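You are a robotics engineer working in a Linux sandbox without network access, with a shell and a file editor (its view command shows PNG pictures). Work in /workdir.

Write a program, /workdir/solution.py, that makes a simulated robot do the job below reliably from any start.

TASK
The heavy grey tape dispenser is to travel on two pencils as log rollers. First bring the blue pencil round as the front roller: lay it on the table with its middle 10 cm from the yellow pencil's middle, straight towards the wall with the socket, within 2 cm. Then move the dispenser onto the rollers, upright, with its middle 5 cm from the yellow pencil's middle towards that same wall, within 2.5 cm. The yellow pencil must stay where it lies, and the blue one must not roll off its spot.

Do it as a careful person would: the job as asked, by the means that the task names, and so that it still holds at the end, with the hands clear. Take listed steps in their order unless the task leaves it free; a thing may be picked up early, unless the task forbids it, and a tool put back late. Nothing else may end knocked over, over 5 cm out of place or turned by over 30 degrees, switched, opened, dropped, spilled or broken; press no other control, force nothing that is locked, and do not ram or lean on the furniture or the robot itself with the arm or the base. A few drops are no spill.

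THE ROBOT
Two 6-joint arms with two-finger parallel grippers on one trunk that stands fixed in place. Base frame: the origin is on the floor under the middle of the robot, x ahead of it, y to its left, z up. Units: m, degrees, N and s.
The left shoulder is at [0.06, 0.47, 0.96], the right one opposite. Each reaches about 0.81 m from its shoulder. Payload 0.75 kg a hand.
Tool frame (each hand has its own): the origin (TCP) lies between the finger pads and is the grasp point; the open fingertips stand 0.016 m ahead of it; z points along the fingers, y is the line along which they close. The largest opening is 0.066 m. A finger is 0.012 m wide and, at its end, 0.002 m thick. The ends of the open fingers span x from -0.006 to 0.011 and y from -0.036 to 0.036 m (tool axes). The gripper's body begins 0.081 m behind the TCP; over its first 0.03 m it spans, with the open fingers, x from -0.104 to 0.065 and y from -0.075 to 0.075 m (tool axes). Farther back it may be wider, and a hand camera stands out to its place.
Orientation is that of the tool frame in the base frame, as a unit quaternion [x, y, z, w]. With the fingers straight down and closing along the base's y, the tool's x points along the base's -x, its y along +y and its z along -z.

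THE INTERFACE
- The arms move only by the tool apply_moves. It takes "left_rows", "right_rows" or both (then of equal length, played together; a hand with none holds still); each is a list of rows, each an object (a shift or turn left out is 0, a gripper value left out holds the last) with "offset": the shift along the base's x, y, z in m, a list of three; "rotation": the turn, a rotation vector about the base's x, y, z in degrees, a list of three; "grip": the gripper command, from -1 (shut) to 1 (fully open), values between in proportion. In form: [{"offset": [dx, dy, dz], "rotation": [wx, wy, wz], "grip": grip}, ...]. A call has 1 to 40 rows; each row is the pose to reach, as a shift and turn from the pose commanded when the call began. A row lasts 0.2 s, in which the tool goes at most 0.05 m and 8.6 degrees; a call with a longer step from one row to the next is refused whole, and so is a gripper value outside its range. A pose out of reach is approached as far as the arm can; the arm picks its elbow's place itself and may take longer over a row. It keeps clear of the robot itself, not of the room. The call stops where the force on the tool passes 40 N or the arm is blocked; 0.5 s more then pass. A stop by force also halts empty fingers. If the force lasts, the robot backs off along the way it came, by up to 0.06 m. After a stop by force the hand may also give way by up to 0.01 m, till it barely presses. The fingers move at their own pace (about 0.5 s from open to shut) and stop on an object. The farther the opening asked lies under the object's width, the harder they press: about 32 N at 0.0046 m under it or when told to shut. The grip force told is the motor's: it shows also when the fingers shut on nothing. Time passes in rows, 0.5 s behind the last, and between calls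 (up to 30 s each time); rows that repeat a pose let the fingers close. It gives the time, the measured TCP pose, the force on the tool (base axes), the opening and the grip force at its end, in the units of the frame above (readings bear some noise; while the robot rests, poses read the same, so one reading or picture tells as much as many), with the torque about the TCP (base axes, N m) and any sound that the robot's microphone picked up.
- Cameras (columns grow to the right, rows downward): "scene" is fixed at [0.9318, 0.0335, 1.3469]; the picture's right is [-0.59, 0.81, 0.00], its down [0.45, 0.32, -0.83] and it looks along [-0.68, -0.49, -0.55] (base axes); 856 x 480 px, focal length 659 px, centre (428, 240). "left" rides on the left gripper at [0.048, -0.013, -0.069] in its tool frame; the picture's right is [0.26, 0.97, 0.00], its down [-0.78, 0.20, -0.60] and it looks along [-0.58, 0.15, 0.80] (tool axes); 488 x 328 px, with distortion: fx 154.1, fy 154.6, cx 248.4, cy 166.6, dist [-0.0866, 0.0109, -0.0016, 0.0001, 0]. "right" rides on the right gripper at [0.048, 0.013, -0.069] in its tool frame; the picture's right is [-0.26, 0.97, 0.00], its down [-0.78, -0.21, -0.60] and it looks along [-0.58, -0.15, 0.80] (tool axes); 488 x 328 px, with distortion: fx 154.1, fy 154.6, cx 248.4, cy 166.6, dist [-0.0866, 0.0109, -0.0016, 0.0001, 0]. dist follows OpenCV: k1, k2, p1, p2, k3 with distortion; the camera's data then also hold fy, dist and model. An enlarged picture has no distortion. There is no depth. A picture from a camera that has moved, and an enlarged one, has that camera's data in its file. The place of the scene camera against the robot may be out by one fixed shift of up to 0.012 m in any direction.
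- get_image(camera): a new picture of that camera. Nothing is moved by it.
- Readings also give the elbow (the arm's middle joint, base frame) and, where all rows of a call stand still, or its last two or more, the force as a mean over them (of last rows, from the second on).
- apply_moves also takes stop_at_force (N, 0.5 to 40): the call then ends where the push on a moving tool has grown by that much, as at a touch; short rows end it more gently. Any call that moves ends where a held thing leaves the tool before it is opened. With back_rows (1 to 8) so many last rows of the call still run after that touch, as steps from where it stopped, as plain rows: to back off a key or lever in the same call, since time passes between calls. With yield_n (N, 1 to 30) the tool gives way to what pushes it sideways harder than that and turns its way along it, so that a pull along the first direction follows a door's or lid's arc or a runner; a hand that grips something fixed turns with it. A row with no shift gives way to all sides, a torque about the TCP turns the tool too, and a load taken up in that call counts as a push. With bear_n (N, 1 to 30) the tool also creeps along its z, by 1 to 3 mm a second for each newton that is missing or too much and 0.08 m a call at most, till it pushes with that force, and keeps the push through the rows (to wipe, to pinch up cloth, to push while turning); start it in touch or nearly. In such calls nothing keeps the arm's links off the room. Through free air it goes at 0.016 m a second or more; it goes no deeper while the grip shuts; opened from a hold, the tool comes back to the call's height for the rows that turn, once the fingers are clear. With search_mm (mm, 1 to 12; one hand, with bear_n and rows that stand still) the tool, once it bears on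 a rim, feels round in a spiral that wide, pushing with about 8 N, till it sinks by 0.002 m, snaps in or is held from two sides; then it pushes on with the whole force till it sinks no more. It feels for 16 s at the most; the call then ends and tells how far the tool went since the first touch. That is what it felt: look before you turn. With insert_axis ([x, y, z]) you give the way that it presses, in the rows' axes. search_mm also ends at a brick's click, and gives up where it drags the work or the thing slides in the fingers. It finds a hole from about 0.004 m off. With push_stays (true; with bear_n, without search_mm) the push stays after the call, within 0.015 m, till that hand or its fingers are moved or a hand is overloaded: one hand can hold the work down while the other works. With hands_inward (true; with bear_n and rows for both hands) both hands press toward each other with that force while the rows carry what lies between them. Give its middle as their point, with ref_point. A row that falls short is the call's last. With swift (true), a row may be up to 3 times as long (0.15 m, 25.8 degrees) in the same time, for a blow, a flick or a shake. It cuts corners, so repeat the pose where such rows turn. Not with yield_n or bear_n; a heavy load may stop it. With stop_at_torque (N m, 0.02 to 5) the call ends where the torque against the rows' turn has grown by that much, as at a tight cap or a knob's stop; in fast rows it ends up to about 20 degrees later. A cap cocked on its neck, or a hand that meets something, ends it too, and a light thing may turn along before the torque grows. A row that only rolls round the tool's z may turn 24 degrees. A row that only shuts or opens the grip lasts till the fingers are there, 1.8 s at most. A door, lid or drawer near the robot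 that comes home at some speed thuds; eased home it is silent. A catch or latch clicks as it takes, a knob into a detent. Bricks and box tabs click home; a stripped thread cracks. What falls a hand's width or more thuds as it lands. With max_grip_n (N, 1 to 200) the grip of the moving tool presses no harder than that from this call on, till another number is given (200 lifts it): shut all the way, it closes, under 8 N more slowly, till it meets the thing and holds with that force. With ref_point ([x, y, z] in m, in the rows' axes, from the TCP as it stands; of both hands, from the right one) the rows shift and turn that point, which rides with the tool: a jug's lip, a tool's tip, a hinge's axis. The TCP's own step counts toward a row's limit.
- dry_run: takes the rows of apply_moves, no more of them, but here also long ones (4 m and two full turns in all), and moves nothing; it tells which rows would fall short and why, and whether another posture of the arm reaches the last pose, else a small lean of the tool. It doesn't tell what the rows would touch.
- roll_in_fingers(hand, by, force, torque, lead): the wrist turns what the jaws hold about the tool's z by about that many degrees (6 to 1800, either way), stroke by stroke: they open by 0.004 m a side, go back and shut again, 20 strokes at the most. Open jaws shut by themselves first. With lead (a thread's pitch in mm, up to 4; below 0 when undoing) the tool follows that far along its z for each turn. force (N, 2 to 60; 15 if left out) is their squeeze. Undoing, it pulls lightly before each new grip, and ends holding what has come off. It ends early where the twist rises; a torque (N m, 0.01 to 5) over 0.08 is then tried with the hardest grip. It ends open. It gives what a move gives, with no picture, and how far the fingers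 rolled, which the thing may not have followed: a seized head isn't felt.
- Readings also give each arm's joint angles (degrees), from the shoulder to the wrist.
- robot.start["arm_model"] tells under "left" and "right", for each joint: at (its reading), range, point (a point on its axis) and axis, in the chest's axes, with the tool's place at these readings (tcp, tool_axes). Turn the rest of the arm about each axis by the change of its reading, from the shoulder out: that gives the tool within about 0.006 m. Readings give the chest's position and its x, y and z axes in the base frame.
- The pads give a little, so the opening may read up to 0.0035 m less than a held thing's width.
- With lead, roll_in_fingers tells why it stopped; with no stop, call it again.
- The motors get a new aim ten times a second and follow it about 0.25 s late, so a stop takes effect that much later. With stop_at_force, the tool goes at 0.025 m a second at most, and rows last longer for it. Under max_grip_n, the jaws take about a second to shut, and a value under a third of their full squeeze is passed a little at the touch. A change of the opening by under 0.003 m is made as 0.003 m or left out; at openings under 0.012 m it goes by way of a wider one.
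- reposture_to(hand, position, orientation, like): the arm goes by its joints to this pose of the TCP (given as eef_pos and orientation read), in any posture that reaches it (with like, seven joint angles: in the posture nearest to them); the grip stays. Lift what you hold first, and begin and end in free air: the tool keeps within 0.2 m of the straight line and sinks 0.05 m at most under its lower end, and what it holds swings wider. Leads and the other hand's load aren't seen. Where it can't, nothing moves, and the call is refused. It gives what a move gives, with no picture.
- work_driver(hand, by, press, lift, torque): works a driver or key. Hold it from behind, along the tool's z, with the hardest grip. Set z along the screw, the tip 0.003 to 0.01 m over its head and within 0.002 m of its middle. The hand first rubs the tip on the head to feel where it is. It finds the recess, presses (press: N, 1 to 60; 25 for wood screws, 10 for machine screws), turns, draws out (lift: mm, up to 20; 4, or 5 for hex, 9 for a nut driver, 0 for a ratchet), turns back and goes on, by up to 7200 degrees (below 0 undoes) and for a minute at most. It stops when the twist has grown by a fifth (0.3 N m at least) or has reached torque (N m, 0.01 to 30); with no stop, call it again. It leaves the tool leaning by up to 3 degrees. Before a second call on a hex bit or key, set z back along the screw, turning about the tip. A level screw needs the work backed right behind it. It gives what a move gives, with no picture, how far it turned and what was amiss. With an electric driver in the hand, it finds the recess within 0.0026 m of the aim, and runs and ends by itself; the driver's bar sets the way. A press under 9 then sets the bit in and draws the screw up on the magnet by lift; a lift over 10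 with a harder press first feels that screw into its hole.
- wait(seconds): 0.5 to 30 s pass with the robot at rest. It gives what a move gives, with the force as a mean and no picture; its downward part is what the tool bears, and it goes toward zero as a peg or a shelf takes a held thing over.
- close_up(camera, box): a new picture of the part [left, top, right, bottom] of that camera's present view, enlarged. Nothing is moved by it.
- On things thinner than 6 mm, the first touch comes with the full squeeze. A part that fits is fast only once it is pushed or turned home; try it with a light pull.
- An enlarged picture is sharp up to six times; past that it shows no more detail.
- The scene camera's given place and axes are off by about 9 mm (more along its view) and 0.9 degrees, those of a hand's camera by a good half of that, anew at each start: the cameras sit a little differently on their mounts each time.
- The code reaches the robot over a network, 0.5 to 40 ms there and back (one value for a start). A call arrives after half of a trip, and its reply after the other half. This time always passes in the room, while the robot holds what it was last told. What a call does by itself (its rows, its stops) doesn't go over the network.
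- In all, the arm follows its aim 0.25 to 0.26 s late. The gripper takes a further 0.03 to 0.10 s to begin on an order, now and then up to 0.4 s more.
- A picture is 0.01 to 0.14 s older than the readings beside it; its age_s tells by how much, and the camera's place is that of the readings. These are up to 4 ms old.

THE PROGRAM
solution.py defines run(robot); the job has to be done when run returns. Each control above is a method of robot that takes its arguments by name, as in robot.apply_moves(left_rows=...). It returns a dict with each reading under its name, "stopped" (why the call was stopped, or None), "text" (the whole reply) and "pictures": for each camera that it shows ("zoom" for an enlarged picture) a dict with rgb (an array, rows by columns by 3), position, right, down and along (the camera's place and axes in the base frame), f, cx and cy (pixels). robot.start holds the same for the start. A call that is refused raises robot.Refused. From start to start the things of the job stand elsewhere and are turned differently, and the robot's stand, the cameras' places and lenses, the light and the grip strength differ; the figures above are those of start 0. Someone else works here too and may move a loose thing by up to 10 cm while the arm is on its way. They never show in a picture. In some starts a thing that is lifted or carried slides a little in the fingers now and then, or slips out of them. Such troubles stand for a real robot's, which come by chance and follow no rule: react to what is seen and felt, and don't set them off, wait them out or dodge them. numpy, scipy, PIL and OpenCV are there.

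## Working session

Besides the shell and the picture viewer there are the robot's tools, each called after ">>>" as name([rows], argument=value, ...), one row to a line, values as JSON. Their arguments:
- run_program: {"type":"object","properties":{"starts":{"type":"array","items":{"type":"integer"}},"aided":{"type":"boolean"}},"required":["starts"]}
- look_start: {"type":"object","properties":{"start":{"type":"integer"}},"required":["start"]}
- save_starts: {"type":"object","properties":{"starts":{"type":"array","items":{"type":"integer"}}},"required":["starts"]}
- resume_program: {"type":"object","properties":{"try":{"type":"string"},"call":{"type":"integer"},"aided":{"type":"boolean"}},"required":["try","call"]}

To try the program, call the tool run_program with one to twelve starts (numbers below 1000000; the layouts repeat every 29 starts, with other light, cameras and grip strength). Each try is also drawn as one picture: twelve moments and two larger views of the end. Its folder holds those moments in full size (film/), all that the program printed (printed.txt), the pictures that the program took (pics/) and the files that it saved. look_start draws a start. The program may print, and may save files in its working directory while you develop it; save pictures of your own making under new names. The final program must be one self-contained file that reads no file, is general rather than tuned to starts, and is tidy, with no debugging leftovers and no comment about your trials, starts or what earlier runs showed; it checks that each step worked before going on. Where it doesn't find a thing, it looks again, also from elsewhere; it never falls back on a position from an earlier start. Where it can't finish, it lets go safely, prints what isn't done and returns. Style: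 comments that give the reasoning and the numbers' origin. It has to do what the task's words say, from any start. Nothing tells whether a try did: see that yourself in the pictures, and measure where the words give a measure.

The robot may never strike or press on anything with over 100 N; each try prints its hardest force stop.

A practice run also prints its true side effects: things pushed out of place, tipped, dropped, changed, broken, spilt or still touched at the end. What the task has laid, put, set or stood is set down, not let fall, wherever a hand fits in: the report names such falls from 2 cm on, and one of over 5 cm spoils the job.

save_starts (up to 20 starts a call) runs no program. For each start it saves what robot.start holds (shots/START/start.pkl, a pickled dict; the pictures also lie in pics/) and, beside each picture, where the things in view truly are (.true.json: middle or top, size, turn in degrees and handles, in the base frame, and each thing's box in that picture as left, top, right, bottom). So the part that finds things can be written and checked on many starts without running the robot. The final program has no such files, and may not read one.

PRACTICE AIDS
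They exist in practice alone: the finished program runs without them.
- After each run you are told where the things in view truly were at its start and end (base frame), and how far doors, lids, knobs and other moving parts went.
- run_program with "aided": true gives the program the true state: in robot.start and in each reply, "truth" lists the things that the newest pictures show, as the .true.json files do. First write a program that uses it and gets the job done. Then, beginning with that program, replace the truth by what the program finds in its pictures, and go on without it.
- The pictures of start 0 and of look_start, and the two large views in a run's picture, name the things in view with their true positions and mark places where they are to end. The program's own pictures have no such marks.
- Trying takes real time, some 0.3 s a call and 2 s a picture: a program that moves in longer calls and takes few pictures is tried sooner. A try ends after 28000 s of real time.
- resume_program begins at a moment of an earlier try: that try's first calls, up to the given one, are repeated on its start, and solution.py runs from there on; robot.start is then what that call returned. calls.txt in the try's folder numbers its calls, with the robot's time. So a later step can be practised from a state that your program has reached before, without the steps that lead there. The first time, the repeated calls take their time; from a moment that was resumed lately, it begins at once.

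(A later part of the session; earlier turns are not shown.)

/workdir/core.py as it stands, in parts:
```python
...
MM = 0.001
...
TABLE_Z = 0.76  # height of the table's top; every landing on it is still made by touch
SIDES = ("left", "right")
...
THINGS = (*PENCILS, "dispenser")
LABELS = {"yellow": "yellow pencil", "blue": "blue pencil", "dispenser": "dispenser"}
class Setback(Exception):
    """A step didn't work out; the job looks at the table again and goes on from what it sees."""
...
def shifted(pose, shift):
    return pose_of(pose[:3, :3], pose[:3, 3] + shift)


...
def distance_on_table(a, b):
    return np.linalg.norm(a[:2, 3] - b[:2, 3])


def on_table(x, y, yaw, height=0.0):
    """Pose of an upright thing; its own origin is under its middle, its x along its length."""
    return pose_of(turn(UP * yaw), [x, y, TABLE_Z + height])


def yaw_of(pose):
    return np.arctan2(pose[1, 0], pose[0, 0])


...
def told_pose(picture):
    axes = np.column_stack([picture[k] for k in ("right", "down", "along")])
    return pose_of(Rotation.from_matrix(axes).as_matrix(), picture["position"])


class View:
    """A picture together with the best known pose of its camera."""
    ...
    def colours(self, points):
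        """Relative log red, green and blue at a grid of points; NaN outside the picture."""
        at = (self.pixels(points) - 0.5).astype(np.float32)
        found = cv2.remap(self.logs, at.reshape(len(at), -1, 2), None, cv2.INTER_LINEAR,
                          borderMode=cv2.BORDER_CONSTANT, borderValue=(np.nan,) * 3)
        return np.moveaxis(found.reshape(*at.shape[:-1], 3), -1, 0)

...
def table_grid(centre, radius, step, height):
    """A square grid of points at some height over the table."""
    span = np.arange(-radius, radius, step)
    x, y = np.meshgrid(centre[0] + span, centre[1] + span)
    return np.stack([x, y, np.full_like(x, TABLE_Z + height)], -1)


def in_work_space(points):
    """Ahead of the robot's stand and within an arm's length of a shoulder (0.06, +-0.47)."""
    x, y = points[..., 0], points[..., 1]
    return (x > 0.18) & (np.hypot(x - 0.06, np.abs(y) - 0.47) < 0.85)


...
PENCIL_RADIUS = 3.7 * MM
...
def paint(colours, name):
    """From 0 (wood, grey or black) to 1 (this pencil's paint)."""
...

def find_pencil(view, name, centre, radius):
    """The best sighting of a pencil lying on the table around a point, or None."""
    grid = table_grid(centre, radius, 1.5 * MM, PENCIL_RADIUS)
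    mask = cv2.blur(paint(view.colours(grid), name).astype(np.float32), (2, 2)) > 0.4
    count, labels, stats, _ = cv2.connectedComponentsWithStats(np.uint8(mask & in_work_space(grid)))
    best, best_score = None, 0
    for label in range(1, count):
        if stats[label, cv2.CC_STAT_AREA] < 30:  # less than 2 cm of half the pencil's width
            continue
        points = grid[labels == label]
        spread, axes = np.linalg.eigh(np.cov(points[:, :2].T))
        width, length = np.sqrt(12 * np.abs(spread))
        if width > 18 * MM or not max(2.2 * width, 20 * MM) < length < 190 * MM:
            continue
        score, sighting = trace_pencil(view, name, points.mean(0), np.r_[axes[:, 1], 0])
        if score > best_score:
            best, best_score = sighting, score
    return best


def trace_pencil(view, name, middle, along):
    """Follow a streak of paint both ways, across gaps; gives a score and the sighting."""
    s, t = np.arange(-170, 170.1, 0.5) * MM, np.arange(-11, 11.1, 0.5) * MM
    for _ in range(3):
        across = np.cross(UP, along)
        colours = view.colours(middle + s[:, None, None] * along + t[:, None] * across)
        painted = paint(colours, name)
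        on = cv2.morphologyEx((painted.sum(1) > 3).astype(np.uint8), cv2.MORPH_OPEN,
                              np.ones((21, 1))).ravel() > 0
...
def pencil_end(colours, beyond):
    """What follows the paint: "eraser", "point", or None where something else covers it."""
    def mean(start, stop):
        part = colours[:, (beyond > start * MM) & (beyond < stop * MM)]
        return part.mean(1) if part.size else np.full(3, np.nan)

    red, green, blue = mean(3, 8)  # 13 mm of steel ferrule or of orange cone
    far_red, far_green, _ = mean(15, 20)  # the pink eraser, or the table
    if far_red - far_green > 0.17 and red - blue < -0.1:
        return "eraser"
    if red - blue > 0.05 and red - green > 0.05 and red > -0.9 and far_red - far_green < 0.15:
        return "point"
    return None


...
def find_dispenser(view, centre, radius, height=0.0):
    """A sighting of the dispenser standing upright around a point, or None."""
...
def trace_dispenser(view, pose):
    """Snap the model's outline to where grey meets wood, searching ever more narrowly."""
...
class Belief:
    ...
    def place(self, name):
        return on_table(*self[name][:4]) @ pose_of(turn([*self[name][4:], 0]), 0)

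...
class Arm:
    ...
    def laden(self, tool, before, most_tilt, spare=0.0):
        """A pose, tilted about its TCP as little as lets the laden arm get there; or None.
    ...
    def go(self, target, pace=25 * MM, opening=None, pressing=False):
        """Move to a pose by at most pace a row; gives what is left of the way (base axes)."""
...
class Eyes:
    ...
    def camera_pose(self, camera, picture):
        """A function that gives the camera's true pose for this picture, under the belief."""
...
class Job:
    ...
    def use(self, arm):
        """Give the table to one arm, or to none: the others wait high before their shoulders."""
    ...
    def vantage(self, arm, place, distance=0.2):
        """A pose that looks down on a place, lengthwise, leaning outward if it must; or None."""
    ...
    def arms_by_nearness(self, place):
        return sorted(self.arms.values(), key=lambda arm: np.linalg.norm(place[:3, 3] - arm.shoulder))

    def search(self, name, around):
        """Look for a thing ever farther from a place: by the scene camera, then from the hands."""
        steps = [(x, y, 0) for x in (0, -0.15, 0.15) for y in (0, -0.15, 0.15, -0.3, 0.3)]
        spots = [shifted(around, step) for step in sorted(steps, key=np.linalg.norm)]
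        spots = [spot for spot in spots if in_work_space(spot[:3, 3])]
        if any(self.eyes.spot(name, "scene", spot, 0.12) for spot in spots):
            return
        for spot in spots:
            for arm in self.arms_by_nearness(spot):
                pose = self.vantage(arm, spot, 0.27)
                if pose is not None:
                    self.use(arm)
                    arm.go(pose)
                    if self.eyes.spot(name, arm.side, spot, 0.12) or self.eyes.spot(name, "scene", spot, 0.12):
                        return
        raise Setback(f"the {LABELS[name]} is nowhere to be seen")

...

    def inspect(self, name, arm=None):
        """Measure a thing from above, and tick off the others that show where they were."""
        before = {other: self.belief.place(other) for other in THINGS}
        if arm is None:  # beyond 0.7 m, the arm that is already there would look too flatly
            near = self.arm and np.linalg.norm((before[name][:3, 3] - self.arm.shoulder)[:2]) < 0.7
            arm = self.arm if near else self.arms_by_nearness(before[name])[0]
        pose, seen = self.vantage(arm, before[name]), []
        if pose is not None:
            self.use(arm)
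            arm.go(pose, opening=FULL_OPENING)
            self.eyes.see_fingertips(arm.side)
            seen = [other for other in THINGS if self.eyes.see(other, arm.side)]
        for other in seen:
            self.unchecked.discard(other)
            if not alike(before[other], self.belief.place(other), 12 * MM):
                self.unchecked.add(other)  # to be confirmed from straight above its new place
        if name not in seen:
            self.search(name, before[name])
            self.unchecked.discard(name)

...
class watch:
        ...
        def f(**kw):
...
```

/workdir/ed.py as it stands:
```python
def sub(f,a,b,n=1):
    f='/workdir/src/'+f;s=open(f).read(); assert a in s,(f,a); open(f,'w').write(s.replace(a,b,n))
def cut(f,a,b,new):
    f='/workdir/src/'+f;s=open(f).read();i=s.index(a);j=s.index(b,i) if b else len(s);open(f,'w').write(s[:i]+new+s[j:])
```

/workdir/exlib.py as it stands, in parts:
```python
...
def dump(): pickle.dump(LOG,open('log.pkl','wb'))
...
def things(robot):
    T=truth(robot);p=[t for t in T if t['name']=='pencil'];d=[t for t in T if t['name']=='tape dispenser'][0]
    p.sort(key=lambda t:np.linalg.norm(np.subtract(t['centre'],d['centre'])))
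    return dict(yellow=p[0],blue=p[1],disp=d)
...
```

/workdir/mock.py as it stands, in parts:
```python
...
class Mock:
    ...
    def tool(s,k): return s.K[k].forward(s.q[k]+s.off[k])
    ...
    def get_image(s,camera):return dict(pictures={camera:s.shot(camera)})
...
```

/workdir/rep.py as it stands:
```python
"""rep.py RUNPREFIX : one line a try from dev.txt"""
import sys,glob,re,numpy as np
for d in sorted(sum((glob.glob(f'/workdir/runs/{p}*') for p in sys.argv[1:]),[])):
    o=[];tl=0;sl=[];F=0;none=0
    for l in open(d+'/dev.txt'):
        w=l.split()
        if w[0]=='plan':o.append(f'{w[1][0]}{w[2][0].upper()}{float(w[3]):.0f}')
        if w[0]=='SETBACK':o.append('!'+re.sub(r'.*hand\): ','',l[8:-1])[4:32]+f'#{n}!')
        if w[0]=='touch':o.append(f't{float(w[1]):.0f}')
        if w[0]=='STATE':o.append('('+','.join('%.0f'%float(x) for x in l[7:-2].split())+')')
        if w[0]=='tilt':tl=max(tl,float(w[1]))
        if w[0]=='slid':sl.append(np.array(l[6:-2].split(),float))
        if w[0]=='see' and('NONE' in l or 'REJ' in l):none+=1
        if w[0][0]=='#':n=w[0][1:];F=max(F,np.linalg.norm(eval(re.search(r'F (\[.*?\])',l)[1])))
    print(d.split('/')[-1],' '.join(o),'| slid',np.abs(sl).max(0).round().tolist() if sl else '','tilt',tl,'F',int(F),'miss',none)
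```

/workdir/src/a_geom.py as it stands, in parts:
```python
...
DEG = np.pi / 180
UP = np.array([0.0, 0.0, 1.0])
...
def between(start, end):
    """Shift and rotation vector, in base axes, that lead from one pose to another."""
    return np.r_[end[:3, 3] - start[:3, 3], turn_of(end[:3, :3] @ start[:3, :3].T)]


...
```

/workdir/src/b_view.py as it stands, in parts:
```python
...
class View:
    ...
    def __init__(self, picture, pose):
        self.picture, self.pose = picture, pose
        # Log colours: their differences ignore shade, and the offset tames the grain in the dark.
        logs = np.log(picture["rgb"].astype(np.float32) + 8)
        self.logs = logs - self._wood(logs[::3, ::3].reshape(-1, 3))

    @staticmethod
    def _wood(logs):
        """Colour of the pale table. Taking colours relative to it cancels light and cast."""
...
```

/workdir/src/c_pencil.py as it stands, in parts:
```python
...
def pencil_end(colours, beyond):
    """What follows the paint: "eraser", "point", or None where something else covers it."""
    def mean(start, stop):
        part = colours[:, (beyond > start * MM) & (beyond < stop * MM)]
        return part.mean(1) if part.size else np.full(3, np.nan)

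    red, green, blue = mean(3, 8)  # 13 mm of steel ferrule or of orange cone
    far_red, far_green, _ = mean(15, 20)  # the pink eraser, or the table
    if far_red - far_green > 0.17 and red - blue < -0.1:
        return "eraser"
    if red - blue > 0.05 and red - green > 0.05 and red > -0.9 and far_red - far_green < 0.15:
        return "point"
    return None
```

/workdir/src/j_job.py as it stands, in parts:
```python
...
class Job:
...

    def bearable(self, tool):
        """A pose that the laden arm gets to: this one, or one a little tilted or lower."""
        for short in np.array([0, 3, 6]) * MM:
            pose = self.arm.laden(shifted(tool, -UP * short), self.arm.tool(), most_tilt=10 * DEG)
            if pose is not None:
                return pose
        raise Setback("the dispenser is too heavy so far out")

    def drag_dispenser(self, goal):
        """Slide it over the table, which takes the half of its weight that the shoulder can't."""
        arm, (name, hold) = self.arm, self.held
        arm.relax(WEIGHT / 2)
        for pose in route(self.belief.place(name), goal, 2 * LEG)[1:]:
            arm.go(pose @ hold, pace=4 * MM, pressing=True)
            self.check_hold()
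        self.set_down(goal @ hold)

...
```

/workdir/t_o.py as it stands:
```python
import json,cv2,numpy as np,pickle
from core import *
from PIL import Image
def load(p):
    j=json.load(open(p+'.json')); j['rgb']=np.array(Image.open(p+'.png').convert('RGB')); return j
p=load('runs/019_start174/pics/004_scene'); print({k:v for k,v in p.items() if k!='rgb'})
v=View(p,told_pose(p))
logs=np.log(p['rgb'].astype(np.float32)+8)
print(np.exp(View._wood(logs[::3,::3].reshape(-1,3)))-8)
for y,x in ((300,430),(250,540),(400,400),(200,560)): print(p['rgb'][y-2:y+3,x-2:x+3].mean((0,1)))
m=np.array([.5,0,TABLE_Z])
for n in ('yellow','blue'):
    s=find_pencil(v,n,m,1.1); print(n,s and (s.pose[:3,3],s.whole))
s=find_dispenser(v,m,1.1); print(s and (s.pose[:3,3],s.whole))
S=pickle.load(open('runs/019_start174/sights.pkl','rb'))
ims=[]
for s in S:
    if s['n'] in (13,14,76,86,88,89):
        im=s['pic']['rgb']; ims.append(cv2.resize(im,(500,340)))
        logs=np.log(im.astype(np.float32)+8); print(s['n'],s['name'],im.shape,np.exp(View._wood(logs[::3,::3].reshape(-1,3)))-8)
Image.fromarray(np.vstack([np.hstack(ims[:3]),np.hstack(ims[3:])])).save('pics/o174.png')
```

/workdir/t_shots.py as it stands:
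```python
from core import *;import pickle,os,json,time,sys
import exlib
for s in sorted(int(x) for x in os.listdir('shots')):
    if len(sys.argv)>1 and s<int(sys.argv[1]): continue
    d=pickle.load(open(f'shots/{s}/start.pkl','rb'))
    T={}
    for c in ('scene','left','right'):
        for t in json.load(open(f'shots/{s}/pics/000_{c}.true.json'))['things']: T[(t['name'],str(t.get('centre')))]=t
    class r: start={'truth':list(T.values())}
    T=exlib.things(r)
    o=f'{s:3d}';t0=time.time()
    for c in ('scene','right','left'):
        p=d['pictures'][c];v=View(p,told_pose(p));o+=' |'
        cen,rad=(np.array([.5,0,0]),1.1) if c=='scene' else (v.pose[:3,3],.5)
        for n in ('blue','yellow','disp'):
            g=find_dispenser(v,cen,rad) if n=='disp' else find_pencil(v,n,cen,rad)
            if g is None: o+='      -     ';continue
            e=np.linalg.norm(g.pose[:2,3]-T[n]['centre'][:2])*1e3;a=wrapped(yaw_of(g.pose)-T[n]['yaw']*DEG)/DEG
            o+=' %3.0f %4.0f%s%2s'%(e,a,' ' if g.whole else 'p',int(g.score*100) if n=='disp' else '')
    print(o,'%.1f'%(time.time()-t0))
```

```bash
cd /workdir && cat > t_reg.py <<'E'
from core import *;import pickle,glob,sys,collections
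from multiprocessing import Pool
def one(f):
    out=[]
    for s in pickle.load(open(f,'rb')):
        if s['name'] not in THINGS: continue
        if len(sys.argv)>2 and sys.argv[2]=='p' and s['name']=='dispenser': continue
        v=View(s['pic'],s['cam']);pose=s['pose'];m=s['margin'];n=s['name']
        g=(find_dispenser(v,pose[:3,3],m+.05,pose[2,3]-TABLE_Z) or trace_dispenser(v,pose)) if n=='dispenser' else find_pencil(v,n,pose[:3,3],m+.12)
        out.append(((f.split('/')[1],s['n'],n,s['camera']),None if g is None else (bool(g.whole),g.pose[:2,3],yaw_of(g.pose))))
    return out
if __name__=='__main__':
    F=sorted(glob.glob('runs/01[689]_*/sights.pkl'))
    with Pool(2) as P: R=dict(sum(P.map(one,F,1),[]))
    pickle.dump(R,open(f'/tmp/reg_{sys.argv[1]}.pkl','wb'))
    k=lambda g:'none' if g is None else 'whole' if g[0] else 'part'
    print(collections.Counter((a[2],k(g)) for a,g in R.items()))
    B=pickle.load(open('/tmp/reg_base.pkl','rb'))
    for a,g in R.items():
        b=B[a]
        if k(b)!=k(g) or g and np.linalg.norm(g[1]-b[1])>.003: print(a,k(b),'->',k(g),g and (g[1]*1e3).round(),b and (b[1]*1e3).round())
E
export OMP_NUM_THREADS=1; time python3 t_reg.py base
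```

```text
Counter({('dispenser', 'whole'): 249, ('blue', 'whole'): 198, ('dispenser', 'none'): 181, ('yellow', 'whole'): 177, ('dispenser', 'part'): 124, ('blue', 'part'): 98, ('yellow', 'part'): 88, ('blue', 'none'): 83, ('yellow', 'none'): 68})
real	3m19.963s
user	6m4.945s
sys	0m1.503s
```

```bash
cd /workdir && cat ed.py build.sh && python3 - <<'E'
from ed import *
sub('b_view.py','''        self.logs = logs - self._wood(logs[::3, ::3].reshape(-1, 3))
''','''        logs -= self._wood(logs[::3, ::3].reshape(-1, 3))
        # Glare burns the wood's red out first, then its green; such white mustn't pass for grey.
        burnt = picture["rgb"][..., :2].min(2, keepdims=True) > 248
        self.logs = np.where(burnt, np.maximum(logs, logs[..., 2:]), logs)
''')
sub('c_pencil.py','''    far_red, far_green, _ = mean(15, 20)  # the pink eraser, or the table
    if far_red - far_green > 0.17 and red - blue < -0.1:
''','''    far_red, far_green, far_blue = mean(15, 20)  # the pink eraser, or the table
    pink = far_red - far_green > 0.17 or far_red > far_green and far_red + far_blue - 2 * far_green > 0.22
    if pink and red - blue < -0.1:
''')
E
./build.sh && python3 t_o.py | sed -n 7,9p; export OMP_NUM_THREADS=1; python3 t_hint.py > /tmp/h2.txt; cat /tmp/h2.txt; time python3 t_reg.py v1
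```

```text
def sub(f,a,b,n=1):
    f='/workdir/src/'+f;s=open(f).read(); assert a in s,(f,a); open(f,'w').write(s.replace(a,b,n))
def cut(f,a,b,new):
    f='/workdir/src/'+f;s=open(f).read();i=s.index(a);j=s.index(b,i) if b else len(s);open(f,'w').write(s[:i]+new+s[j:])
#!/bin/bash
# dev build -> core.py and solution.py ; "build.sh final" strips the DEV lines
cd /workdir; cat src/[a-z]_*.py > core.py
if [ "$1" = final ]; then cat src/[a-y]_*.py | grep -v '#DEV' | python3 -c "
import sys,re;s=sys.stdin.read();s=re.sub(r'\n{4,}','\n\n\n',s);sys.stdout.write(s.rstrip()+'\n')" > solution.py; else cp core.py solution.py; fi
python3 -c "import ast;ast.parse(open('solution.py').read())" && wc -l solution.py
1450 solution.py
yellow None
blue None
(array([ 0.707, -0.417,  0.766]), np.False_)
  0 L 0 burnt 0.00 0.00 |  11   -1p   7   -0   12    1p
  1 L 1 burnt 0.00 0.00 |  11    0    9    0       -   
  3 L 3 burnt 0.00 0.00 |   7   -2p   4   -1    3    1p
  5 L 5 burnt 0.29 0.00 |  22   -1   18   -0p  17   -1 
  6 L 6 burnt 0.00 0.00 |   6   -0p   7   -0    9   -0 
  7 L 7 burnt 0.00 0.00 |  18   -0p  17   -0       -   
 10 L10 burnt 0.00 0.00 |  28    0   31    1p      -   
 12 L12 burnt 0.00 0.00 |  15    0p  16    0p  18    1 
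 14 L14 burnt 0.02 0.00 |  17   -0   17   -0p      -   
 16 L16 burnt 0.00 0.00 |  28   -2   35   -1   28   -1p
 17 L17 burnt 0.00 0.00 |  15    0p  15   -0p  14    0 
 18 L18 burnt 0.00 0.00 |   7    0    4    0       -   
 21 L21 burnt 0.16 0.00 |  10    1p   7    1p  12    2 
 22 L22 burnt 0.00 0.00 |  22    0   23    1       -   
 24 L24 burnt 0.00 0.00 |  26    2       -         -   
 25 L25 burnt 0.00 0.00 |  20    0p  20   -1   17   -0 
 26 L26 burnt 0.00 0.00 |  12    1p      -         -   
 29 L 0 burnt 0.00 0.00 |  13   -0p  12   -0    9   -0 
 30 L 1 burnt 0.00 0.00 |  23    1   22    1p  16    2p
 58 L 0 burnt 0.79 0.01 |      -      6    0p      -   
 87 L 0 burnt 0.00 0.00 |  10   -0p  11    0p  18    1 
174 L 0 burnt 0.88 0.86 |      -         -     19   -0p
402 L25 burnt 0.00 0.00 |      -     29   -1   23   -1p
403 L26 burnt 0.00 0.00 |   6    0p  10   -0p      -   
404 L27 burnt 0.01 0.00 |  18   -0p  16   -0       -   
406 L 0 burnt 0.00 0.00 |  10   -0   16    0       -   
407 L 1 burnt 0.00 0.00 |  11    0p  12   -0    9    1 
409 L 3 burnt 0.00 0.00 |  13    1p  11    0p  15    1p
411 L 5 burnt 0.01 0.00 |  17    0p  18    0p      -   
412 L 6 burnt 0.00 0.00 |  19    0p  15    0p      -   
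413 L 7 burnt 0.00 0.00 |  16   -0p  15   -1   17    0 
414 L 8 burnt 0.02 0.01 |   7    0p      -         -   
415 L 9 burnt 0.00 0.00 |  17    2p  17    0p  18   -1p
416 L10 burnt 0.00 0.00 |  35   -0p  33   -1p  28   -0 
418 L12 burnt 0.62 0.02 |   5   -0p   3   -0    5   -0 
419 L13 burnt 0.00 0.00 |  24   -0   21    0p      -   
420 L14 burnt 0.00 0.00 |  19    0p  13    0   20    1 
422 L16 burnt 0.00 0.00 |   8    0p   5   -0p      -   
423 L17 burnt 0.00 0.00 |  11   -1p  14   -1p      -   
425 L19 burnt 0.00 0.00 |      -     12    1       -   
428 L22 burnt 0.03 0.00 |  31   -1   33   -1p      -   
435 L 0 burnt 0.00 0.00 |  55    1p  45    0   28   -0 
464 L 0 burnt 0.00 0.00 |  17    0p  17    0   11    0 
522 L 0 burnt 0.00 0.00 |  24   -0p  21    0   11    1p
551 L 0 burnt 0.00 0.00 |      -      9    1   23    4p
609 L 0 burnt 0.00 0.00 |  15    1p  11    1p   5    2 
638 L 0 burnt 0.00 0.00 |  22    0p  23    0   20    1p
667 L 0 burnt 0.66 0.00 |  20    1p  20    1   18    1 
696 L 0 burnt 0.00 0.00 |      -      7    1    8    4 
73
Counter({('dispenser', 'whole'): 250, ('blue', 'whole'): 216, ('yellow', 'whole'): 177, ('dispenser', 'none'): 174, ('dispenser', 'part'): 130, ('blue', 'part'): 93, ('yellow', 'part'): 89, ('blue', 'none'): 70, ('yellow', 'none'): 67})
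('016_start10', 9, 'yellow', 'right') part -> whole [366. -24.] [366. -34.]
('016_start10', 10, 'blue', 'right') part -> whole [ 447. -213.] [ 447. -215.]
('016_start11', 27, 'blue', 'right') none -> part [ 412. -156.] None
('016_start11', 58, 'yellow', 'right') none -> part [321. -23.] None
('016_start12', 10, 'blue', 'right') part -> whole [435. -55.] [435. -57.]
('016_start13', 10, 'blue', 'right') part -> whole [ 397. -148.] [ 397. -148.]
('016_start13', 19, 'blue', 'right') none -> part [ 394. -148.] None
('016_start16', 11, 'blue', 'right') none -> part [ 434. -163.] None
('016_start16', 12, 'blue', 'right') none -> part [ 434. -163.] None
('016_start16', 28, 'blue', 'right') none -> part [ 430. -159.] None
('016_start16', 65, 'blue', 'right') part -> whole [444. -14.] [444. -15.]
('016_start16', 73, 'blue', 'right') none -> part [441. -14.] None
('016_start16', 75, 'blue', 'scene') part -> whole [441. -16.] [441. -15.]
('016_start6', 18, 'yellow', 'right') whole -> part [326.  -5.] [326.  -4.]
('016_start6', 23, 'blue', 'right') part -> whole [ 402. -209.] [ 402. -210.]
('016_start6', 58, 'yellow', 'right') part -> none None [328.  -7.]
('018_start18', 10, 'blue', 'right') part -> whole [ 438. -161.] [ 438. -161.]
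('018_start18', 15, 'blue', 'right') part -> whole [ 442. -162.] [ 442. -161.]
('018_start18', 19, 'blue', 'right') none -> part [ 448. -160.] None
('018_start20', 10, 'blue', 'right') part -> whole [ 396. -188.] [ 396. -187.]
('018_start20', 24, 'blue', 'right') part -> whole [ 393. -191.] [ 393. -192.]
('018_start5', 10, 'blue', 'right') part -> whole [ 481. -146.] [ 481. -146.]
('018_start5', 21, 'blue', 'right') none -> part [ 480. -148.] None
('018_start5', 25, 'blue', 'right') none -> part [ 476. -145.] None
('019_start174', 75, 'blue', 'scene') part -> whole [ 438. -772.] [ 438. -771.]
('019_start174', 86, 'blue', 'scene') whole -> part [ 439. -771.] [ 438. -771.]
('019_start174', 88, 'dispenser', 'scene') part -> part [ 506. -745.] [ 504. -742.]
('019_start174', 90, 'dispenser', 'scene') none -> part [ 712. -411.] None
('019_start174', 92, 'dispenser', 'scene') none -> part [ 712. -410.] None
('019_start174', 96, 'dispenser', 'scene') part -> part [ 712. -411.] [ 647. -437.]
('019_start174', 97, 'dispenser', 'scene') part -> part [ 711. -412.] [ 650. -433.]
('019_start174', 99, 'dispenser', 'scene') none -> whole [ 681. -441.] None
('019_start174', 100, 'dispenser', 'scene') none -> whole [ 389. -852.] None
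('019_start174', 103, 'dispenser', 'scene') none -> part [ 712. -410.] None
('019_start174', 109, 'dispenser', 'scene') part -> part [ 509. -743.] [ 506. -740.]
('019_start174', 113, 'dispenser', 'scene') none -> part [ 711. -412.] None
('019_start174', 119, 'dispenser', 'scene') none -> part [ 712. -412.] None
('019_start174', 131, 'dispenser', 'scene') part -> part [ 712. -410.] [ 647. -438.]
('019_start174', 132, 'dispenser', 'scene') part -> part [ 713. -409.] [ 649. -434.]
('019_start174', 151, 'blue', 'right') part -> whole [ 417. -783.] [ 417. -783.]
('019_start174', 155, 'blue', 'right') part -> whole [ 420. -783.] [ 419. -783.]
('019_start174', 158, 'blue', 'right') none -> part [ 425. -779.] None
('019_start201', 68, 'dispenser', 'scene') whole -> part [355.  65.] [357.  67.]
('019_start204', 36, 'yellow', 'right') none -> part [323.   8.] None
('019_start204', 38, 'blue', 'right') part -> whole [ 400. -167.] [ 400. -169.]
('019_start205', 22, 'blue', 'right') none -> part [ 398. -137.] None
('019_start206', 28, 'blue', 'right') part -> whole [ 396. -110.] [ 396. -111.]
('019_start208', 11, 'blue', 'right') part -> whole [ 483. -147.] [ 483. -149.]
('019_start208', 17, 'blue', 'right') part -> whole [ 480. -145.] [ 480. -146.]
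('019_start208', 22, 'blue', 'right') none -> part [ 476. -146.] None
('019_start209', 22, 'blue', 'right') none -> part [ 401. -208.] None
('019_start210', 15, 'blue', 'right') part -> whole [ 432. -175.] [ 432. -175.]
real	3m21.539s
user	6m10.155s
sys	0m1.540s
```

```bash
cd /workdir && cp src_bak3/b_view.py src/b_view.py && ./build.sh && export OMP_NUM_THREADS=1 && python3 t_shots.py 174 2>&1 | head -45
```

```text
1447 solution.py
174 |      -           -           -      |      -           -           -      |      -           -           -      3.8
400 |  25    0     25    0     12    1 81 |      -       15    0         -      |      -        4    2p    10    2p78 3.9
401 |  34    0     34   -0     32    2 68 |      -       17    3p        -      |      -        8   -2         -      3.9
402 |      -       29   -1     23   -1p65 |      -           -           -      |      -       16   -4     22   -4 76 3.9
403 |   8    0     10   -0         -      |      -           -           -      |      -           -           -      3.8
404 |  18   -0p    16   -0         -      |      -        7   -1         -      |      -       16    4p     7    4p68 3.9
405 |  10    0     12    0      5    0 79 |      -        5   -1         -      |      -       13    0         -      3.7
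406 |  10   -0     16    0         -      |      -           -           -      |      -           -           -      3.7
407 |  11    0p    12   -0      9    1 77 |      -       26   -4p        -      |   8    3p        -           -      3.8
408 |  15    1     18    1     15    0 75 |  11    3p    15    3p        -      |      -        8   -3p    16   -2p76 3.9
409 |  14    1p    11    0     15    1p77 |      -        1   -1         -      |      -           -           -      3.7
410 |  25    1     28    1     27    2 77 |      -       19   -3p        -      |      -       17    2         -      3.8
411 |  17    0p    18    0         -      |      -       16    3         -      |      -        7   -2      3   -2 70 3.7
412 |  19    0p    15    0p        -      |      -        8    4p        -      |      -        6    3p    12    2 59 3.9
413 |  16   -0p    15   -1     17    0 75 |      -       20    1         -      |      -           -           -      3.6
414 |   7    0p        -           -      |      -        7   -1p        -      |      -       16   -5p    13   -4p76 3.7
415 |  17    2p    17    0p    18   -1p74 |      -        7   -2         -      |      -       23    0         -      3.6
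416 |  35   -0p    33   -1     28   -1 72 |      -       20   -2         -      |      -       11    1      7    2 54 3.8
417 |  16    1     16    1     19   -0 77 |      -       32    2         -      |      -       23   -2     20   -0 74 3.8
418 |   5   -0p     3   -0      6   -0 70 |      -       18   -3p        -      |      -       21   -3p    15   -4p55 3.7
419 |  24   -0     21    0         -      |      -        7   -2         -      |      -           -        2   -2 76 3.7
420 |  19    0p    13    0     20    1 82 |      -       19    1     25   -0p79 |      -           -           -      3.7
421 |  17    0     17    0     15    1 68 |      -           -           -      |      -           -        7   -3 71 3.7
422 |   8    0p     5   -0         -      |      -       13    2         -      |      -       20    5      4    6p78 3.7
423 |  11   -1p    14   -1p        -      |      -        6    0p        -      |  27    3p        -           -      3.6
424 |  26   -1     25   -0      4    0 83 |      -        7   -4p        -      |      -        6    1p     6    2 78 3.6
425 |      -       12    1         -      |      -        8    3p        -      |      -           -           -      3.4
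426 |  16   -0     16   -0      7    0 83 |      -       21    5         -      |      -       23   -0     13   -2p76 3.5
427 |  12    1     13    1      7    2 71 |      -       16   -2         -      |      -       11    0p     7   -0p77 3.5
428 |  31   -1     34   -1         -      |      -       23    2     28    0p80 |      -       18    3     16    3 67 3.5
435 |  55    1p    45    0     28   -0 71 |      -           -           -      |      -           -           -      3.5
464 |  17    0p    17    0     11    0 60 |      -           -           -      |      -           -           -      3.5
493 |  21    1     19    1     26    1 59 |      -           -           -      |      -           -           -      3.5
522 |  24   -0p    21    0     11    1p52 |      -           -           -      |      -           -           -      3.4
551 |      -        9    1     23    4p80 |      -           -           -      |      -           -           -      3.3
580 |   5   -0      3    0      7   -0 70 |      -       19    1p        -      |      -           -           -      3.5
609 |  15    1p    10    1      5    2 73 |      -           -           -      |      -           -           -      3.5
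638 |  22    0p    23    0     20    1p71 |      -           -           -      |      -           -           -      3.4
667 |  20    1p    20    1     18    1 62 |      -           -           -      |      -           -           -      3.4
696 |      -        7    1      8    4 75 |      -           -           -      |      -           -           -      3.6
```

```bash
cd /workdir && python3 - <<'E'
from ed import *
cut('c_pencil.py','def find_pencil','def trace_pencil','''def streaks(view, name, centre, radius, shortest):
    """The middle and direction of each slender patch of a pencil's paint around a point."""
    grid = table_grid(centre, radius, 1.5 * MM, PENCIL_RADIUS)
    mask = cv2.blur(paint(view.colours(grid), name).astype(np.float32), (2, 2)) > 0.4
    count, labels, stats, _ = cv2.connectedComponentsWithStats(np.uint8(mask & in_work_space(grid)))
    for label in range(1, count):
        if stats[label, cv2.CC_STAT_AREA] < 30:  # less than 2 cm of half the pencil's width
            continue
        points = grid[labels == label]
        spread, axes = np.linalg.eigh(np.cov(points[:, :2].T))
        width, length = np.sqrt(12 * np.abs(spread))
        if width < 18 * MM and max(2.2 * width, shortest) < length < 190 * MM:
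            yield points.mean(0), np.r_[axes[:, 1], 0]


def find_pencil(view, name, centre, radius):
    """The best sighting of a pencil lying on the table around a point, or None."""
    traced = [trace_pencil(view, name, *streak) for streak in streaks(view, name, centre, radius, 20 * MM)]
    return max(traced, key=lambda scored: scored[0], default=(0, None))[1]


''')
sub('c_pencil.py','''    pink = far_red - far_green > 0.17 or far_red > far_green and far_red + far_blue - 2 * far_green > 0.22
    if pink and red - blue < -0.1:
''','''    redder, bluer = far_red - far_green, far_blue - far_green  # pink is both; glare clips its red
    if (redder > 0.17 or redder > max(0.22 - bluer, 0)) and red - blue < -0.1:
''')
sub('c_pencil.py','and far_red - far_green < 0.15:','and redder < 0.15:')
cut('j_job.py','    def search(','    def inspect(','''    def search(self, name, likely):
        """Look for a thing ever farther from likely places: by the scene camera, then from the hands."""
        steps = [(x, y, 0) for x in (0, -0.15, 0.15) for y in (0, -0.15, 0.15, -0.3, 0.3)]
        spots = [shifted(place, step) for step in sorted(steps, key=np.linalg.norm) for place in likely]
        spots = [spot for spot in spots if in_work_space(spot[:3, 3])]
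        if any(self.eyes.spot(name, "scene", spot, 0.12) for spot in spots):
            return
        for spot in spots:
            for arm in self.arms_by_nearness(spot):
                pose = self.vantage(arm, spot, 0.27)
                if pose is not None:
                    self.use(arm)
                    arm.go(pose)
                    if any(self.eyes.spot(name, camera, spot, 0.12) for camera in (arm.side, "scene")):
                        return
        raise Setback(f"the {LABELS[name]} is nowhere to be seen")

    def find_all(self):
        """The first pictures give hints; each thing is then seen whole in a picture of its own."""
        hands = np.mean([self.robot.start[f"{side}_eef_pos"] for side in SIDES], axis=0)
        self.use(None)
        picture = self.robot.get_image(camera="scene")["pictures"]["scene"]
        views = [View(picture, self.eyes.camera_pose("scene", picture)()), self.eyes.first["scene"]]
        everywhere = np.array([0.5, 0, TABLE_Z]), 1.1  # the middle and radius of all that the arms reach
        hints = {}
        for name in THINGS:
            for view in views:
                hint = (find_dispenser(view, *everywhere) if name == "dispenser"
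                        else find_pencil(view, name, *everywhere))
                if hint:
                    hints[name] = on_table(*hint.pose[:2, 3], yaw_of(hint.pose))
                    if self.eyes.spot(name, "scene", hints[name], 0.04):
                        break
        for name in sorted(THINGS, key=lambda name: name not in hints):
            if name in self.belief.known:
                continue
            likely = [hints[name]] if name in hints else []
            found = [self.belief.place(other) for other in THINGS if other in self.belief.known]
            if not found:  # in glare, a mere streak of yellow may be all that shows from afar
                yellow = [middle for middle, _ in streaks(views[0], "yellow", *everywhere, shortest=0.1)]
                likely += [on_table(*middle[:2], 0) for middle in (*yellow, hands)]
            elif not likely or distance_on_table(likely[0], found[0]) > 0.3:
                likely = found[:1]  # the things lie together, so a hint far from the rest is wrong
            self.search(name, likely)

''')
sub('j_job.py','self.search(name, before[name])','self.search(name, [before[name]])')
E
./build.sh; cat > t_st.py <<'E'
from core import *;import pickle,os,json
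import exlib
for s in sorted(int(x) for x in os.listdir('shots')):
    d=pickle.load(open(f'shots/{s}/start.pkl','rb'))
    T={}
    for c in ('scene','left','right'):
        for t in json.load(open(f'shots/{s}/pics/000_{c}.true.json'))['things']: T[(t['name'],str(t.get('centre')))]=t
    class r: start={'truth':list(T.values())}
    T=exlib.things(r)
    p=d['pictures']['scene'];v=View(p,told_pose(p))
    print(s,[int(np.linalg.norm(m[:2]-T['yellow']['centre'][:2])*1e3) for m,_ in streaks(v,'yellow',np.array([.5,0,.76]),1.1,.1)],end='; ')
E
python3 t_st.py
```

```text
1451 solution.py
0 [8]; 1 [4]; 2 [31]; 3 [7]; 4 [29]; 5 [15]; 6 [9]; 7 [14]; 8 [13]; 9 [25]; 10 [30]; 11 [19]; 12 [534, 15]; 13 [9]; 14 [15]; 15 [14]; 16 [35]; 17 [16]; 18 [3]; 19 [35]; 20 [16]; 21 [546, 6]; 22 [25]; 23 [24]; 24 []; 25 [15]; 26 []; 27 [11]; 28 [21]; 29 [15]; 30 [24]; 58 [7]; 87 [20]; 174 [9]; 400 [27]; 401 [38]; 402 [27]; 403 [11]; 404 [20]; 405 [15]; 406 [14]; 407 [13]; 408 [21]; 409 [10]; 410 [27]; 411 [19]; 412 [15]; 413 [10]; 414 []; 415 [20]; 416 []; 417 [12]; 418 [3]; 419 [18]; 420 [14]; 421 [16]; 422 [12]; 423 [15]; 424 [26]; 425 [13]; 426 [18]; 427 [16]; 428 [38]; 435 [47]; 464 [14]; 493 [17]; 522 [19]; 551 [12]; 580 [4]; 609 [14]; 638 [20]; 667 [23]; 696 [9]; 
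```

```bash
cd /workdir && for r in 013 014 015 016 017 018; do python3 rep.py $r 2>/dev/null; done | awk '{s=$0; sub(/.*tilt /,"",s); if (s+0>1.5) print}' | cut -c1-260; cat t_plan.py
```

```text
014_start23 (0,114,215) bR0 t2 t2 (0,2,215) dL28 !dispenser has been moved#75! (0,3,269) dL28 t1 (2,3,7) | slid  tilt 4.7 F 35 miss 12
014_start27 (0,96,252) bR0 t5 t4 (0,6,252) dL28 t3 (2,5,6) | slid  tilt 6.1 F 32 miss 8
015_start5 (0,99,230) bR8 t2 t2 (0,12,231) bR12 t1 t29 (0,7,231) dL28 !dispenser is sliding out of #143! t7 (2,8,120) dL28 !held thing left the tool; th#182! (224,7,115) dL20 t0 (224,7,138) yR0 t4 t2 (4,6,139) dL28 !held thing left the tool; th#320! (3,7,129) 
016_start15 (0,187,162) bR8 t3 t4 (0,2,162) dL0 t-1 (2,3,11) | slid [30.0, 0.0] tilt 1.6 F 33 miss 2
016_start5 (0,100,232) bR8 t3 t2 (0,2,233) dL28 !held thing left the tool; th#118! (4,3,119) dL28 !dispenser is too heavy so fa#173! t12 (6,4,2) | slid [14.0, 0.0] tilt 1.7 F 32 miss 13
017_start23 (0,114,215) bR0 t2 t2 (0,1,215) dL28 !held thing left the tool; th#92! (0,1,186) dL28 t2 (1,1,4) (2,0,4) | slid [0.0, 0.0] tilt 4.8 F 35 miss 14
017_start25 (0,150,220) bR0 t6 t7 (0,3,220) dL28 t2 (1,2,2) (2,2,3) | slid [0.0, 0.0] tilt 2.6 F 34 miss 9
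018_start18 (0,109,191) bR4 t3 t3 (0,1,192) dL28 !dispenser has been moved#63! (0,1,164) dL28 t2 (1,2,4) (2,2,4) | slid [0.0, 0.0] tilt 1.9 F 34 miss 9
018_start23 (0,114,215) bR0 t2 t2 (0,3,215) dL28 !dispenser is too heavy so fa#151! t2 (0,1,6) (1,2,6) | slid [18.0, 0.0] tilt 2.7 F 35 miss 12
018_start5 (0,99,230) bR8 t2 t1 (0,8,231) dL28 !dispenser has slid in the fi#95! t-6 (1,9,187) dL28 !dispenser has been moved#114! (1,10,264) dL28 t-0 (3,11,4) (1,10,5) | slid [18.0, 0.0] tilt 1.7 F 32 miss 9
import sys,pickle,json,exlib,multiprocessing as mp
import core
from core import *
core.note=lambda *a:0
def one(st):
    class r: pass
    r.start={'truth':json.load(open(f'shots/{st}/pics/000_scene.true.json'))['things']}
    T=exlib.things(r);T['dispenser']=T.pop('disp');T={k:on_table(*t['centre'][:2],t['yaw']*DEG) for k,t in T.items()}
    r.start=pickle.load(open(f'shots/{st}/start.pkl','rb'));j=Job(r)
    for k in T:j.belief.put(k,T[k],Belief.FLAT)
    j.belief.put('blue',j.goal('blue'),Belief.FLAT);j.dispenser_side=np.sign((inverse(T['yellow'])@T['dispenser'])[0,3])
    res=[]
    j.take=lambda n,a,h:res.append(f'{a.side[0]}{np.arccos(-h[2,2])/DEG:.0f}') or True
    j.carry_dispenser=lambda g:0;j.drag_dispenser=lambda g:res.append('D')
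    def plan(P):
        j.belief.put('dispenser',P,Belief.FLAT)
        try:j.shift_dispenser(lambda:j.goal('dispenser'));return res[-1]
        except Setback:return 'X'
    g=j.goal('dispenser');P=T['dispenser']
    a=[plan(p) for p in route(P,g,.02)[:-1]]
    b=[(plan(P@pose_of(np.eye(3),[d*np.cos(t*DEG),d*np.sin(t*DEG),0])),d,t) for d in(.05,.1) for t in range(0,360,45)]
    return f"{st} {P[:2,3].round(2)} {' '.join(a)} S:{plan(j.siding())} | "+' '.join(f'{p}{d*100:.0f}@{t}' for p,d,t in b if p in 'XD')
with mp.Pool(4) as p:
    for l in p.imap(one,[int(a) for a in sys.argv[1:]]):print(l)
```

```bash
cd /workdir && python3 - <<'E'
from ed import *
cut('j_job.py','    def bearable(','    def drag_dispenser(','''    def bearable(self, tool):
        """A pose that the laden arm gets to: this one, or a tilted one about as clear of the rollers."""
        def clearance_missed(pose):  # each degree of tilt lowers an edge of the dispenser by 1 mm
            change = between(tool, pose)
            return abs(change[2] / MM - np.linalg.norm(change[3:]) / DEG)

        poses = [self.arm.laden(shifted(tool, UP * rise), self.arm.tool(), most_tilt=10 * DEG)
                 for rise in np.arange(-6, 7, 2) * MM]
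        poses = [pose for pose in poses if pose is not None]
        if not poses:
            raise Setback("the dispenser is too heavy so far out")
        return min(poses, key=clearance_missed)

''')
E
./build.sh; python3 mock.py 27 | tail -3; python3 mock.py 174 | tail -3; cat src/a_geom.py src/e_tips.py src/f_kin.py src/g_belief.py
```

```text
1456 solution.py
Done.
calls 172 t 126.0 off [0.5, 2.0, 7.2]
MOCK end ['27'] [0.0, 4.3, 3.7]
Done.
calls 196 t 153.5 off [0.1, 2.5, 1.1]
MOCK end ['174'] [0.0, 2.8, 0.6]
import cv2
import numpy as np
from scipy.optimize import least_squares
from scipy.spatial.transform import Rotation

MM = 0.001
DEG = np.pi / 180
UP = np.array([0.0, 0.0, 1.0])
FINGERS_DOWN = np.diag([-1.0, 1.0, -1.0])  # tool axes; the hand's camera is on the -x side
TABLE_Z = 0.76  # height of the table's top; every landing on it is still made by touch
SIDES = ("left", "right")
PENCILS = ("yellow", "blue")
THINGS = (*PENCILS, "dispenser")
LABELS = {"yellow": "yellow pencil", "blue": "blue pencil", "dispenser": "dispenser"}


class Setback(Exception):
    """A step didn't work out; the job looks at the table again and goes on from what it sees."""


# ---------------------------------------------------------------------------- geometry

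def unit(v):
    return v / np.linalg.norm(v, axis=-1, keepdims=True)


def turn(vector):
    """Rotation matrix of a rotation vector (radians)."""
    return cv2.Rodrigues(np.asarray(vector, float))[0]


def turn_of(matrix):
    """Rotation vector (radians) of a rotation matrix."""
    return Rotation.from_matrix(matrix).as_rotvec()


def pose_of(rotation, position):
    pose = np.eye(4)
    pose[:3, :3], pose[:3, 3] = rotation, position
    return pose


def small_pose(six):
    """Pose from a shift and a rotation vector."""
    return pose_of(turn(six[3:]), six[:3])


def inverse(pose):
    return pose_of(pose[:3, :3].T, -pose[:3, :3].T @ pose[:3, 3])


def carry(pose, points):
    """Points given in the frame of a pose, in the frame that the pose is given in."""
    return np.asarray(points) @ pose[:3, :3].T + pose[:3, 3]


def shifted(pose, shift):
    return pose_of(pose[:3, :3], pose[:3, 3] + shift)


def between(start, end):
    """Shift and rotation vector, in base axes, that lead from one pose to another."""
    return np.r_[end[:3, 3] - start[:3, 3], turn_of(end[:3, :3] @ start[:3, :3].T)]


def nudged(pose, six):
    """A pose moved by a shift and a rotation vector in base axes."""
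    return pose_of(turn(six[3:]) @ pose[:3, :3], pose[:3, 3] + six[:3])


def backed(tool, distance):
    """A tool pose drawn back along the fingers."""
    return shifted(tool, -distance * tool[:3, 2])


def distance_on_table(a, b):
    return np.linalg.norm(a[:2, 3] - b[:2, 3])


def on_table(x, y, yaw, height=0.0):
    """Pose of an upright thing; its own origin is under its middle, its x along its length."""
    return pose_of(turn(UP * yaw), [x, y, TABLE_Z + height])


def yaw_of(pose):
    return np.arctan2(pose[1, 0], pose[0, 0])


def wrapped(angle, period=2 * np.pi):
    return (angle + period / 2) % period - period / 2


# ---------------------------------------------------------------------------- fingertips

TIP_AHEAD = 16 * MM  # of the TCP
TIP_CORNER_X = 8 * MM  # the fingertip's corner on the camera's side, in the tool frame


def find_fingertips(view, tool, opening):
    """A sighting of the fingertips' inner corners, where they stand out against the table."""
    x, y = np.meshgrid(np.arange(-10, 26, 0.2) * MM, np.arange(-18, 20, 0.2) * MM, indexing="ij")
    points, normals = [], []
    for side in (-1, 1):
        grid = carry(tool, np.stack([x, side * (opening / 2 + y), np.full_like(x, TIP_AHEAD)], -1))
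        light = view.colours(grid)[1]
        labels = cv2.connectedComponents(np.uint8(light < -0.75))[1]
        roots = labels[(labels > 0) & (x < 0) & (y > 10 * MM)]
        if not roots.size:
            continue
        finger = labels == np.bincount(roots).argmax()
        corner = np.unravel_index(np.where(finger, x - y, -1).argmax(), x.shape)
        dx, dy = x - x[corner], y - y[corner]
        # A true corner fills up to a quarter of a small circle about it, on the finger's side.
        near = np.hypot(dx, dy) < 5 * MM
        inside = near & (dx < MM) & (dy > -MM)
        if (near.sum() < 1500 or (light[near & ~inside] > -0.75).mean() < 0.97
                or not 0.12 < finger[near].mean() < 0.35):
            continue
        for axis in tool[:3, :2].T:
            points.append([TIP_CORNER_X, side * opening / 2, TIP_AHEAD])
            normals.append(view.planes(grid[corner], axis))
        TIPLOG.append((side, x[corner] / MM, side * (opening / 2 + y[corner]) / MM))  #DEV
    if len(points) < 4:
        return None
    return Sighting(tool, points, normals, [0.25 * MM] * 4)


TIPLOG = []  #DEV
# ---------------------------------------------------------------------------- kinematics

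JOINTS = [0, 1, 3, 4, 5, 6]  # the readings list seven joints, of which the third is fixed


class Kinematics:
    """Joint angles (radians) to tool pose and back, from the robot's own arm model."""

    def __init__(self, start, side):
        model = start["arm_model"][side]
        chest = pose_of(np.transpose(start["chest axes"]), start["chest position"])
        self.at = np.array(model["at"])[JOINTS] * DEG
        self.limits = np.array(model["range"])[JOINTS] * DEG
        self.points = carry(chest, model["point"])[JOINTS]
        self.axes = unit(np.array(model["axis"])[JOINTS]) @ chest[:3, :3].T
        axes = Rotation.from_matrix(np.transpose(model["tool_axes"])).as_matrix()
        self.tool = chest @ pose_of(axes, model["tcp"])

    def chain(self, angles):
        """The tool's pose, and a point and the axis of each joint."""
        moved, points, axes = np.eye(4), [], []
        for point, axis, angle in zip(self.points, self.axes, angles - self.at):
            points.append(carry(moved, point))
            axes.append(moved[:3, :3] @ axis)
            rotation = turn(axis * angle)
            moved = moved @ pose_of(rotation, point - rotation @ point)
        return moved @ self.tool, np.array(points), np.array(axes)

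    def forward(self, angles):
        return self.chain(angles)[0]

    def jacobian(self, angles):
        tool, points, axes = self.chain(angles)
        return np.c_[np.cross(axes, tool[:3, 3] - points), axes].T

    def solve(self, pose, angles):
        """Joint angles near the given ones that put the tool at a pose, or None."""
        for _ in range(60):
            gap = between(self.forward(angles), pose)
            if np.abs(gap).max() < 1e-5:
                return angles
            jacobian = self.jacobian(angles)
            step = np.linalg.solve(jacobian.T @ jacobian + 1e-5 * np.eye(6), jacobian.T @ gap)
            angles = angles + step / max(1, np.abs(step).max() / 0.3)
        return None


# ---------------------------------------------------------------------------- belief

class Belief:
    """A Kalman filter over the things' places and the errors of the cameras and arms.

    The hands are out by degrees and the scene camera by centimetres, while the open fingers
    clear the dispenser by 4 mm a side. Seeing the same things from several places sorts that out.
    """

    # Spreads from the robot's data. The joints' offsets are fixed; the flex drifts with posture.
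    SCENE = np.repeat([12 * MM, 0.8 * DEG], 3)
    MOUNT = np.repeat([4 * MM, 0.5 * DEG], 3)
    OFFSETS = np.array([0.6, 0.6, 0.8, 2, 2, 2]) * DEG
    FLEX = np.repeat([2.5 * MM, 0.6 * DEG], 3)
    # A place is x, y, yaw, height and two tilts. At first all things lie flat on the table;
    # one that has fallen may lie on a pencil, 7 mm up on one side.
    FLAT = np.array([0.3, 0.3, 1, 0.3 * MM, 0.2 * DEG, 0.2 * DEG])
    ASKEW = np.array([0.3, 0.3, 1, 4 * MM, 3 * DEG, 2 * DEG])

    def __init__(self):
        spreads = {"scene": self.SCENE, **dict.fromkeys((*THINGS, "home"), self.FLAT)}
        for side in SIDES:
            spreads.update({(side, "mount"): self.MOUNT, (side, "offsets"): self.OFFSETS,
                            (side, "flex"): self.FLEX})
        ends = np.cumsum([len(spread) for spread in spreads.values()])
        self.part = {key: slice(end - len(spreads[key]), end) for key, end in zip(spreads, ends)}
        self.mean = np.zeros(ends[-1])
        self.cov = np.diag(np.concatenate(list(spreads.values())) ** 2)
        self.known = set()

    def __getitem__(self, key):
        return self.mean[self.part[key]]

    def place(self, name):
        return on_table(*self[name][:4]) @ pose_of(turn([*self[name][4:], 0]), 0)

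    def loosen(self, key, spread, kept=1.0):
        """Keep a share of what is known of one part, and add fresh doubt."""
        part = self.part[key]
        self.mean[part] *= kept
        self.cov[part] *= kept
        self.cov[:, part] *= kept
        self.cov[part, part] += np.diag(np.square(spread))

    def put(self, name, pose, spread):
        self.loosen(name, spread, kept=0)
        self[name][:4] = *pose[:2, 3], yaw_of(pose), np.clip(pose[2, 3] - TABLE_Z, 0, ROLLER_HEIGHT)

    def mark_home(self):
        """Remember where the yellow pencil lies, with all that its place depends on."""
        yellow, home = self.part["yellow"], self.part["home"]
        self.mean[home] = self.mean[yellow]
        self.cov[home] = self.cov[yellow]
        self.cov[:, home] = self.cov[:, yellow]
        self.loosen("home", np.full(6, 0.1 * MM))

    def arm_moved(self, side, way):
        kept = np.exp(-way / 0.4)  # half the arm's length makes a quite different posture
        self.loosen((side, "flex"), self.FLEX * np.sqrt(1 - kept ** 2), kept)

    def update(self, misfit):
        """Take in a measurement, given as misfits under this belief, unless it contradicts it."""
        prior, root = self.mean, np.linalg.cholesky(self.cov)

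        def costs(step):
            self.mean = prior + root @ step
            return np.r_[step, softened(misfit())]

        fit = least_squares(costs, np.zeros(len(prior)), ftol=1e-3, xtol=1e-3)
        # Chance gives each misfit a share of up to 1; a further 16 is four sigmas.
        agrees = 2 * fit.cost < 16 + 0.5 * (len(fit.fun) - len(prior))
        self.last = (2 * fit.cost, fit.x @ fit.x, len(fit.fun) - len(prior))  #DEV
        self.mean = prior + root @ fit.x if agrees else prior
        if agrees:
            self.cov = root @ np.linalg.inv(fit.jac.T @ fit.jac) @ root.T
        return agrees

    def take(self, name, sighting, camera_pose, beyond_doubt):
        """Take in a sighting. A thing that is seen beyond doubt, but elsewhere, has been moved."""
        def misfit():
            return sighting.misfit(inverse(camera_pose()) @ self.place(name))

        if name in self.known and self.update(misfit):
            return True
        if not beyond_doubt:
            return False
        before = self.mean.copy(), self.cov.copy()
        note("reset", name, getattr(self, "last", None))  #DEV
        self.put(name, on_table(*sighting.pose[:2, 3], yaw_of(sighting.pose)),
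                 self.ASKEW if name in self.known else self.FLAT)
        if self.update(misfit):
            self.known.add(name)
            return True
        self.mean, self.cov = before
        return False
```

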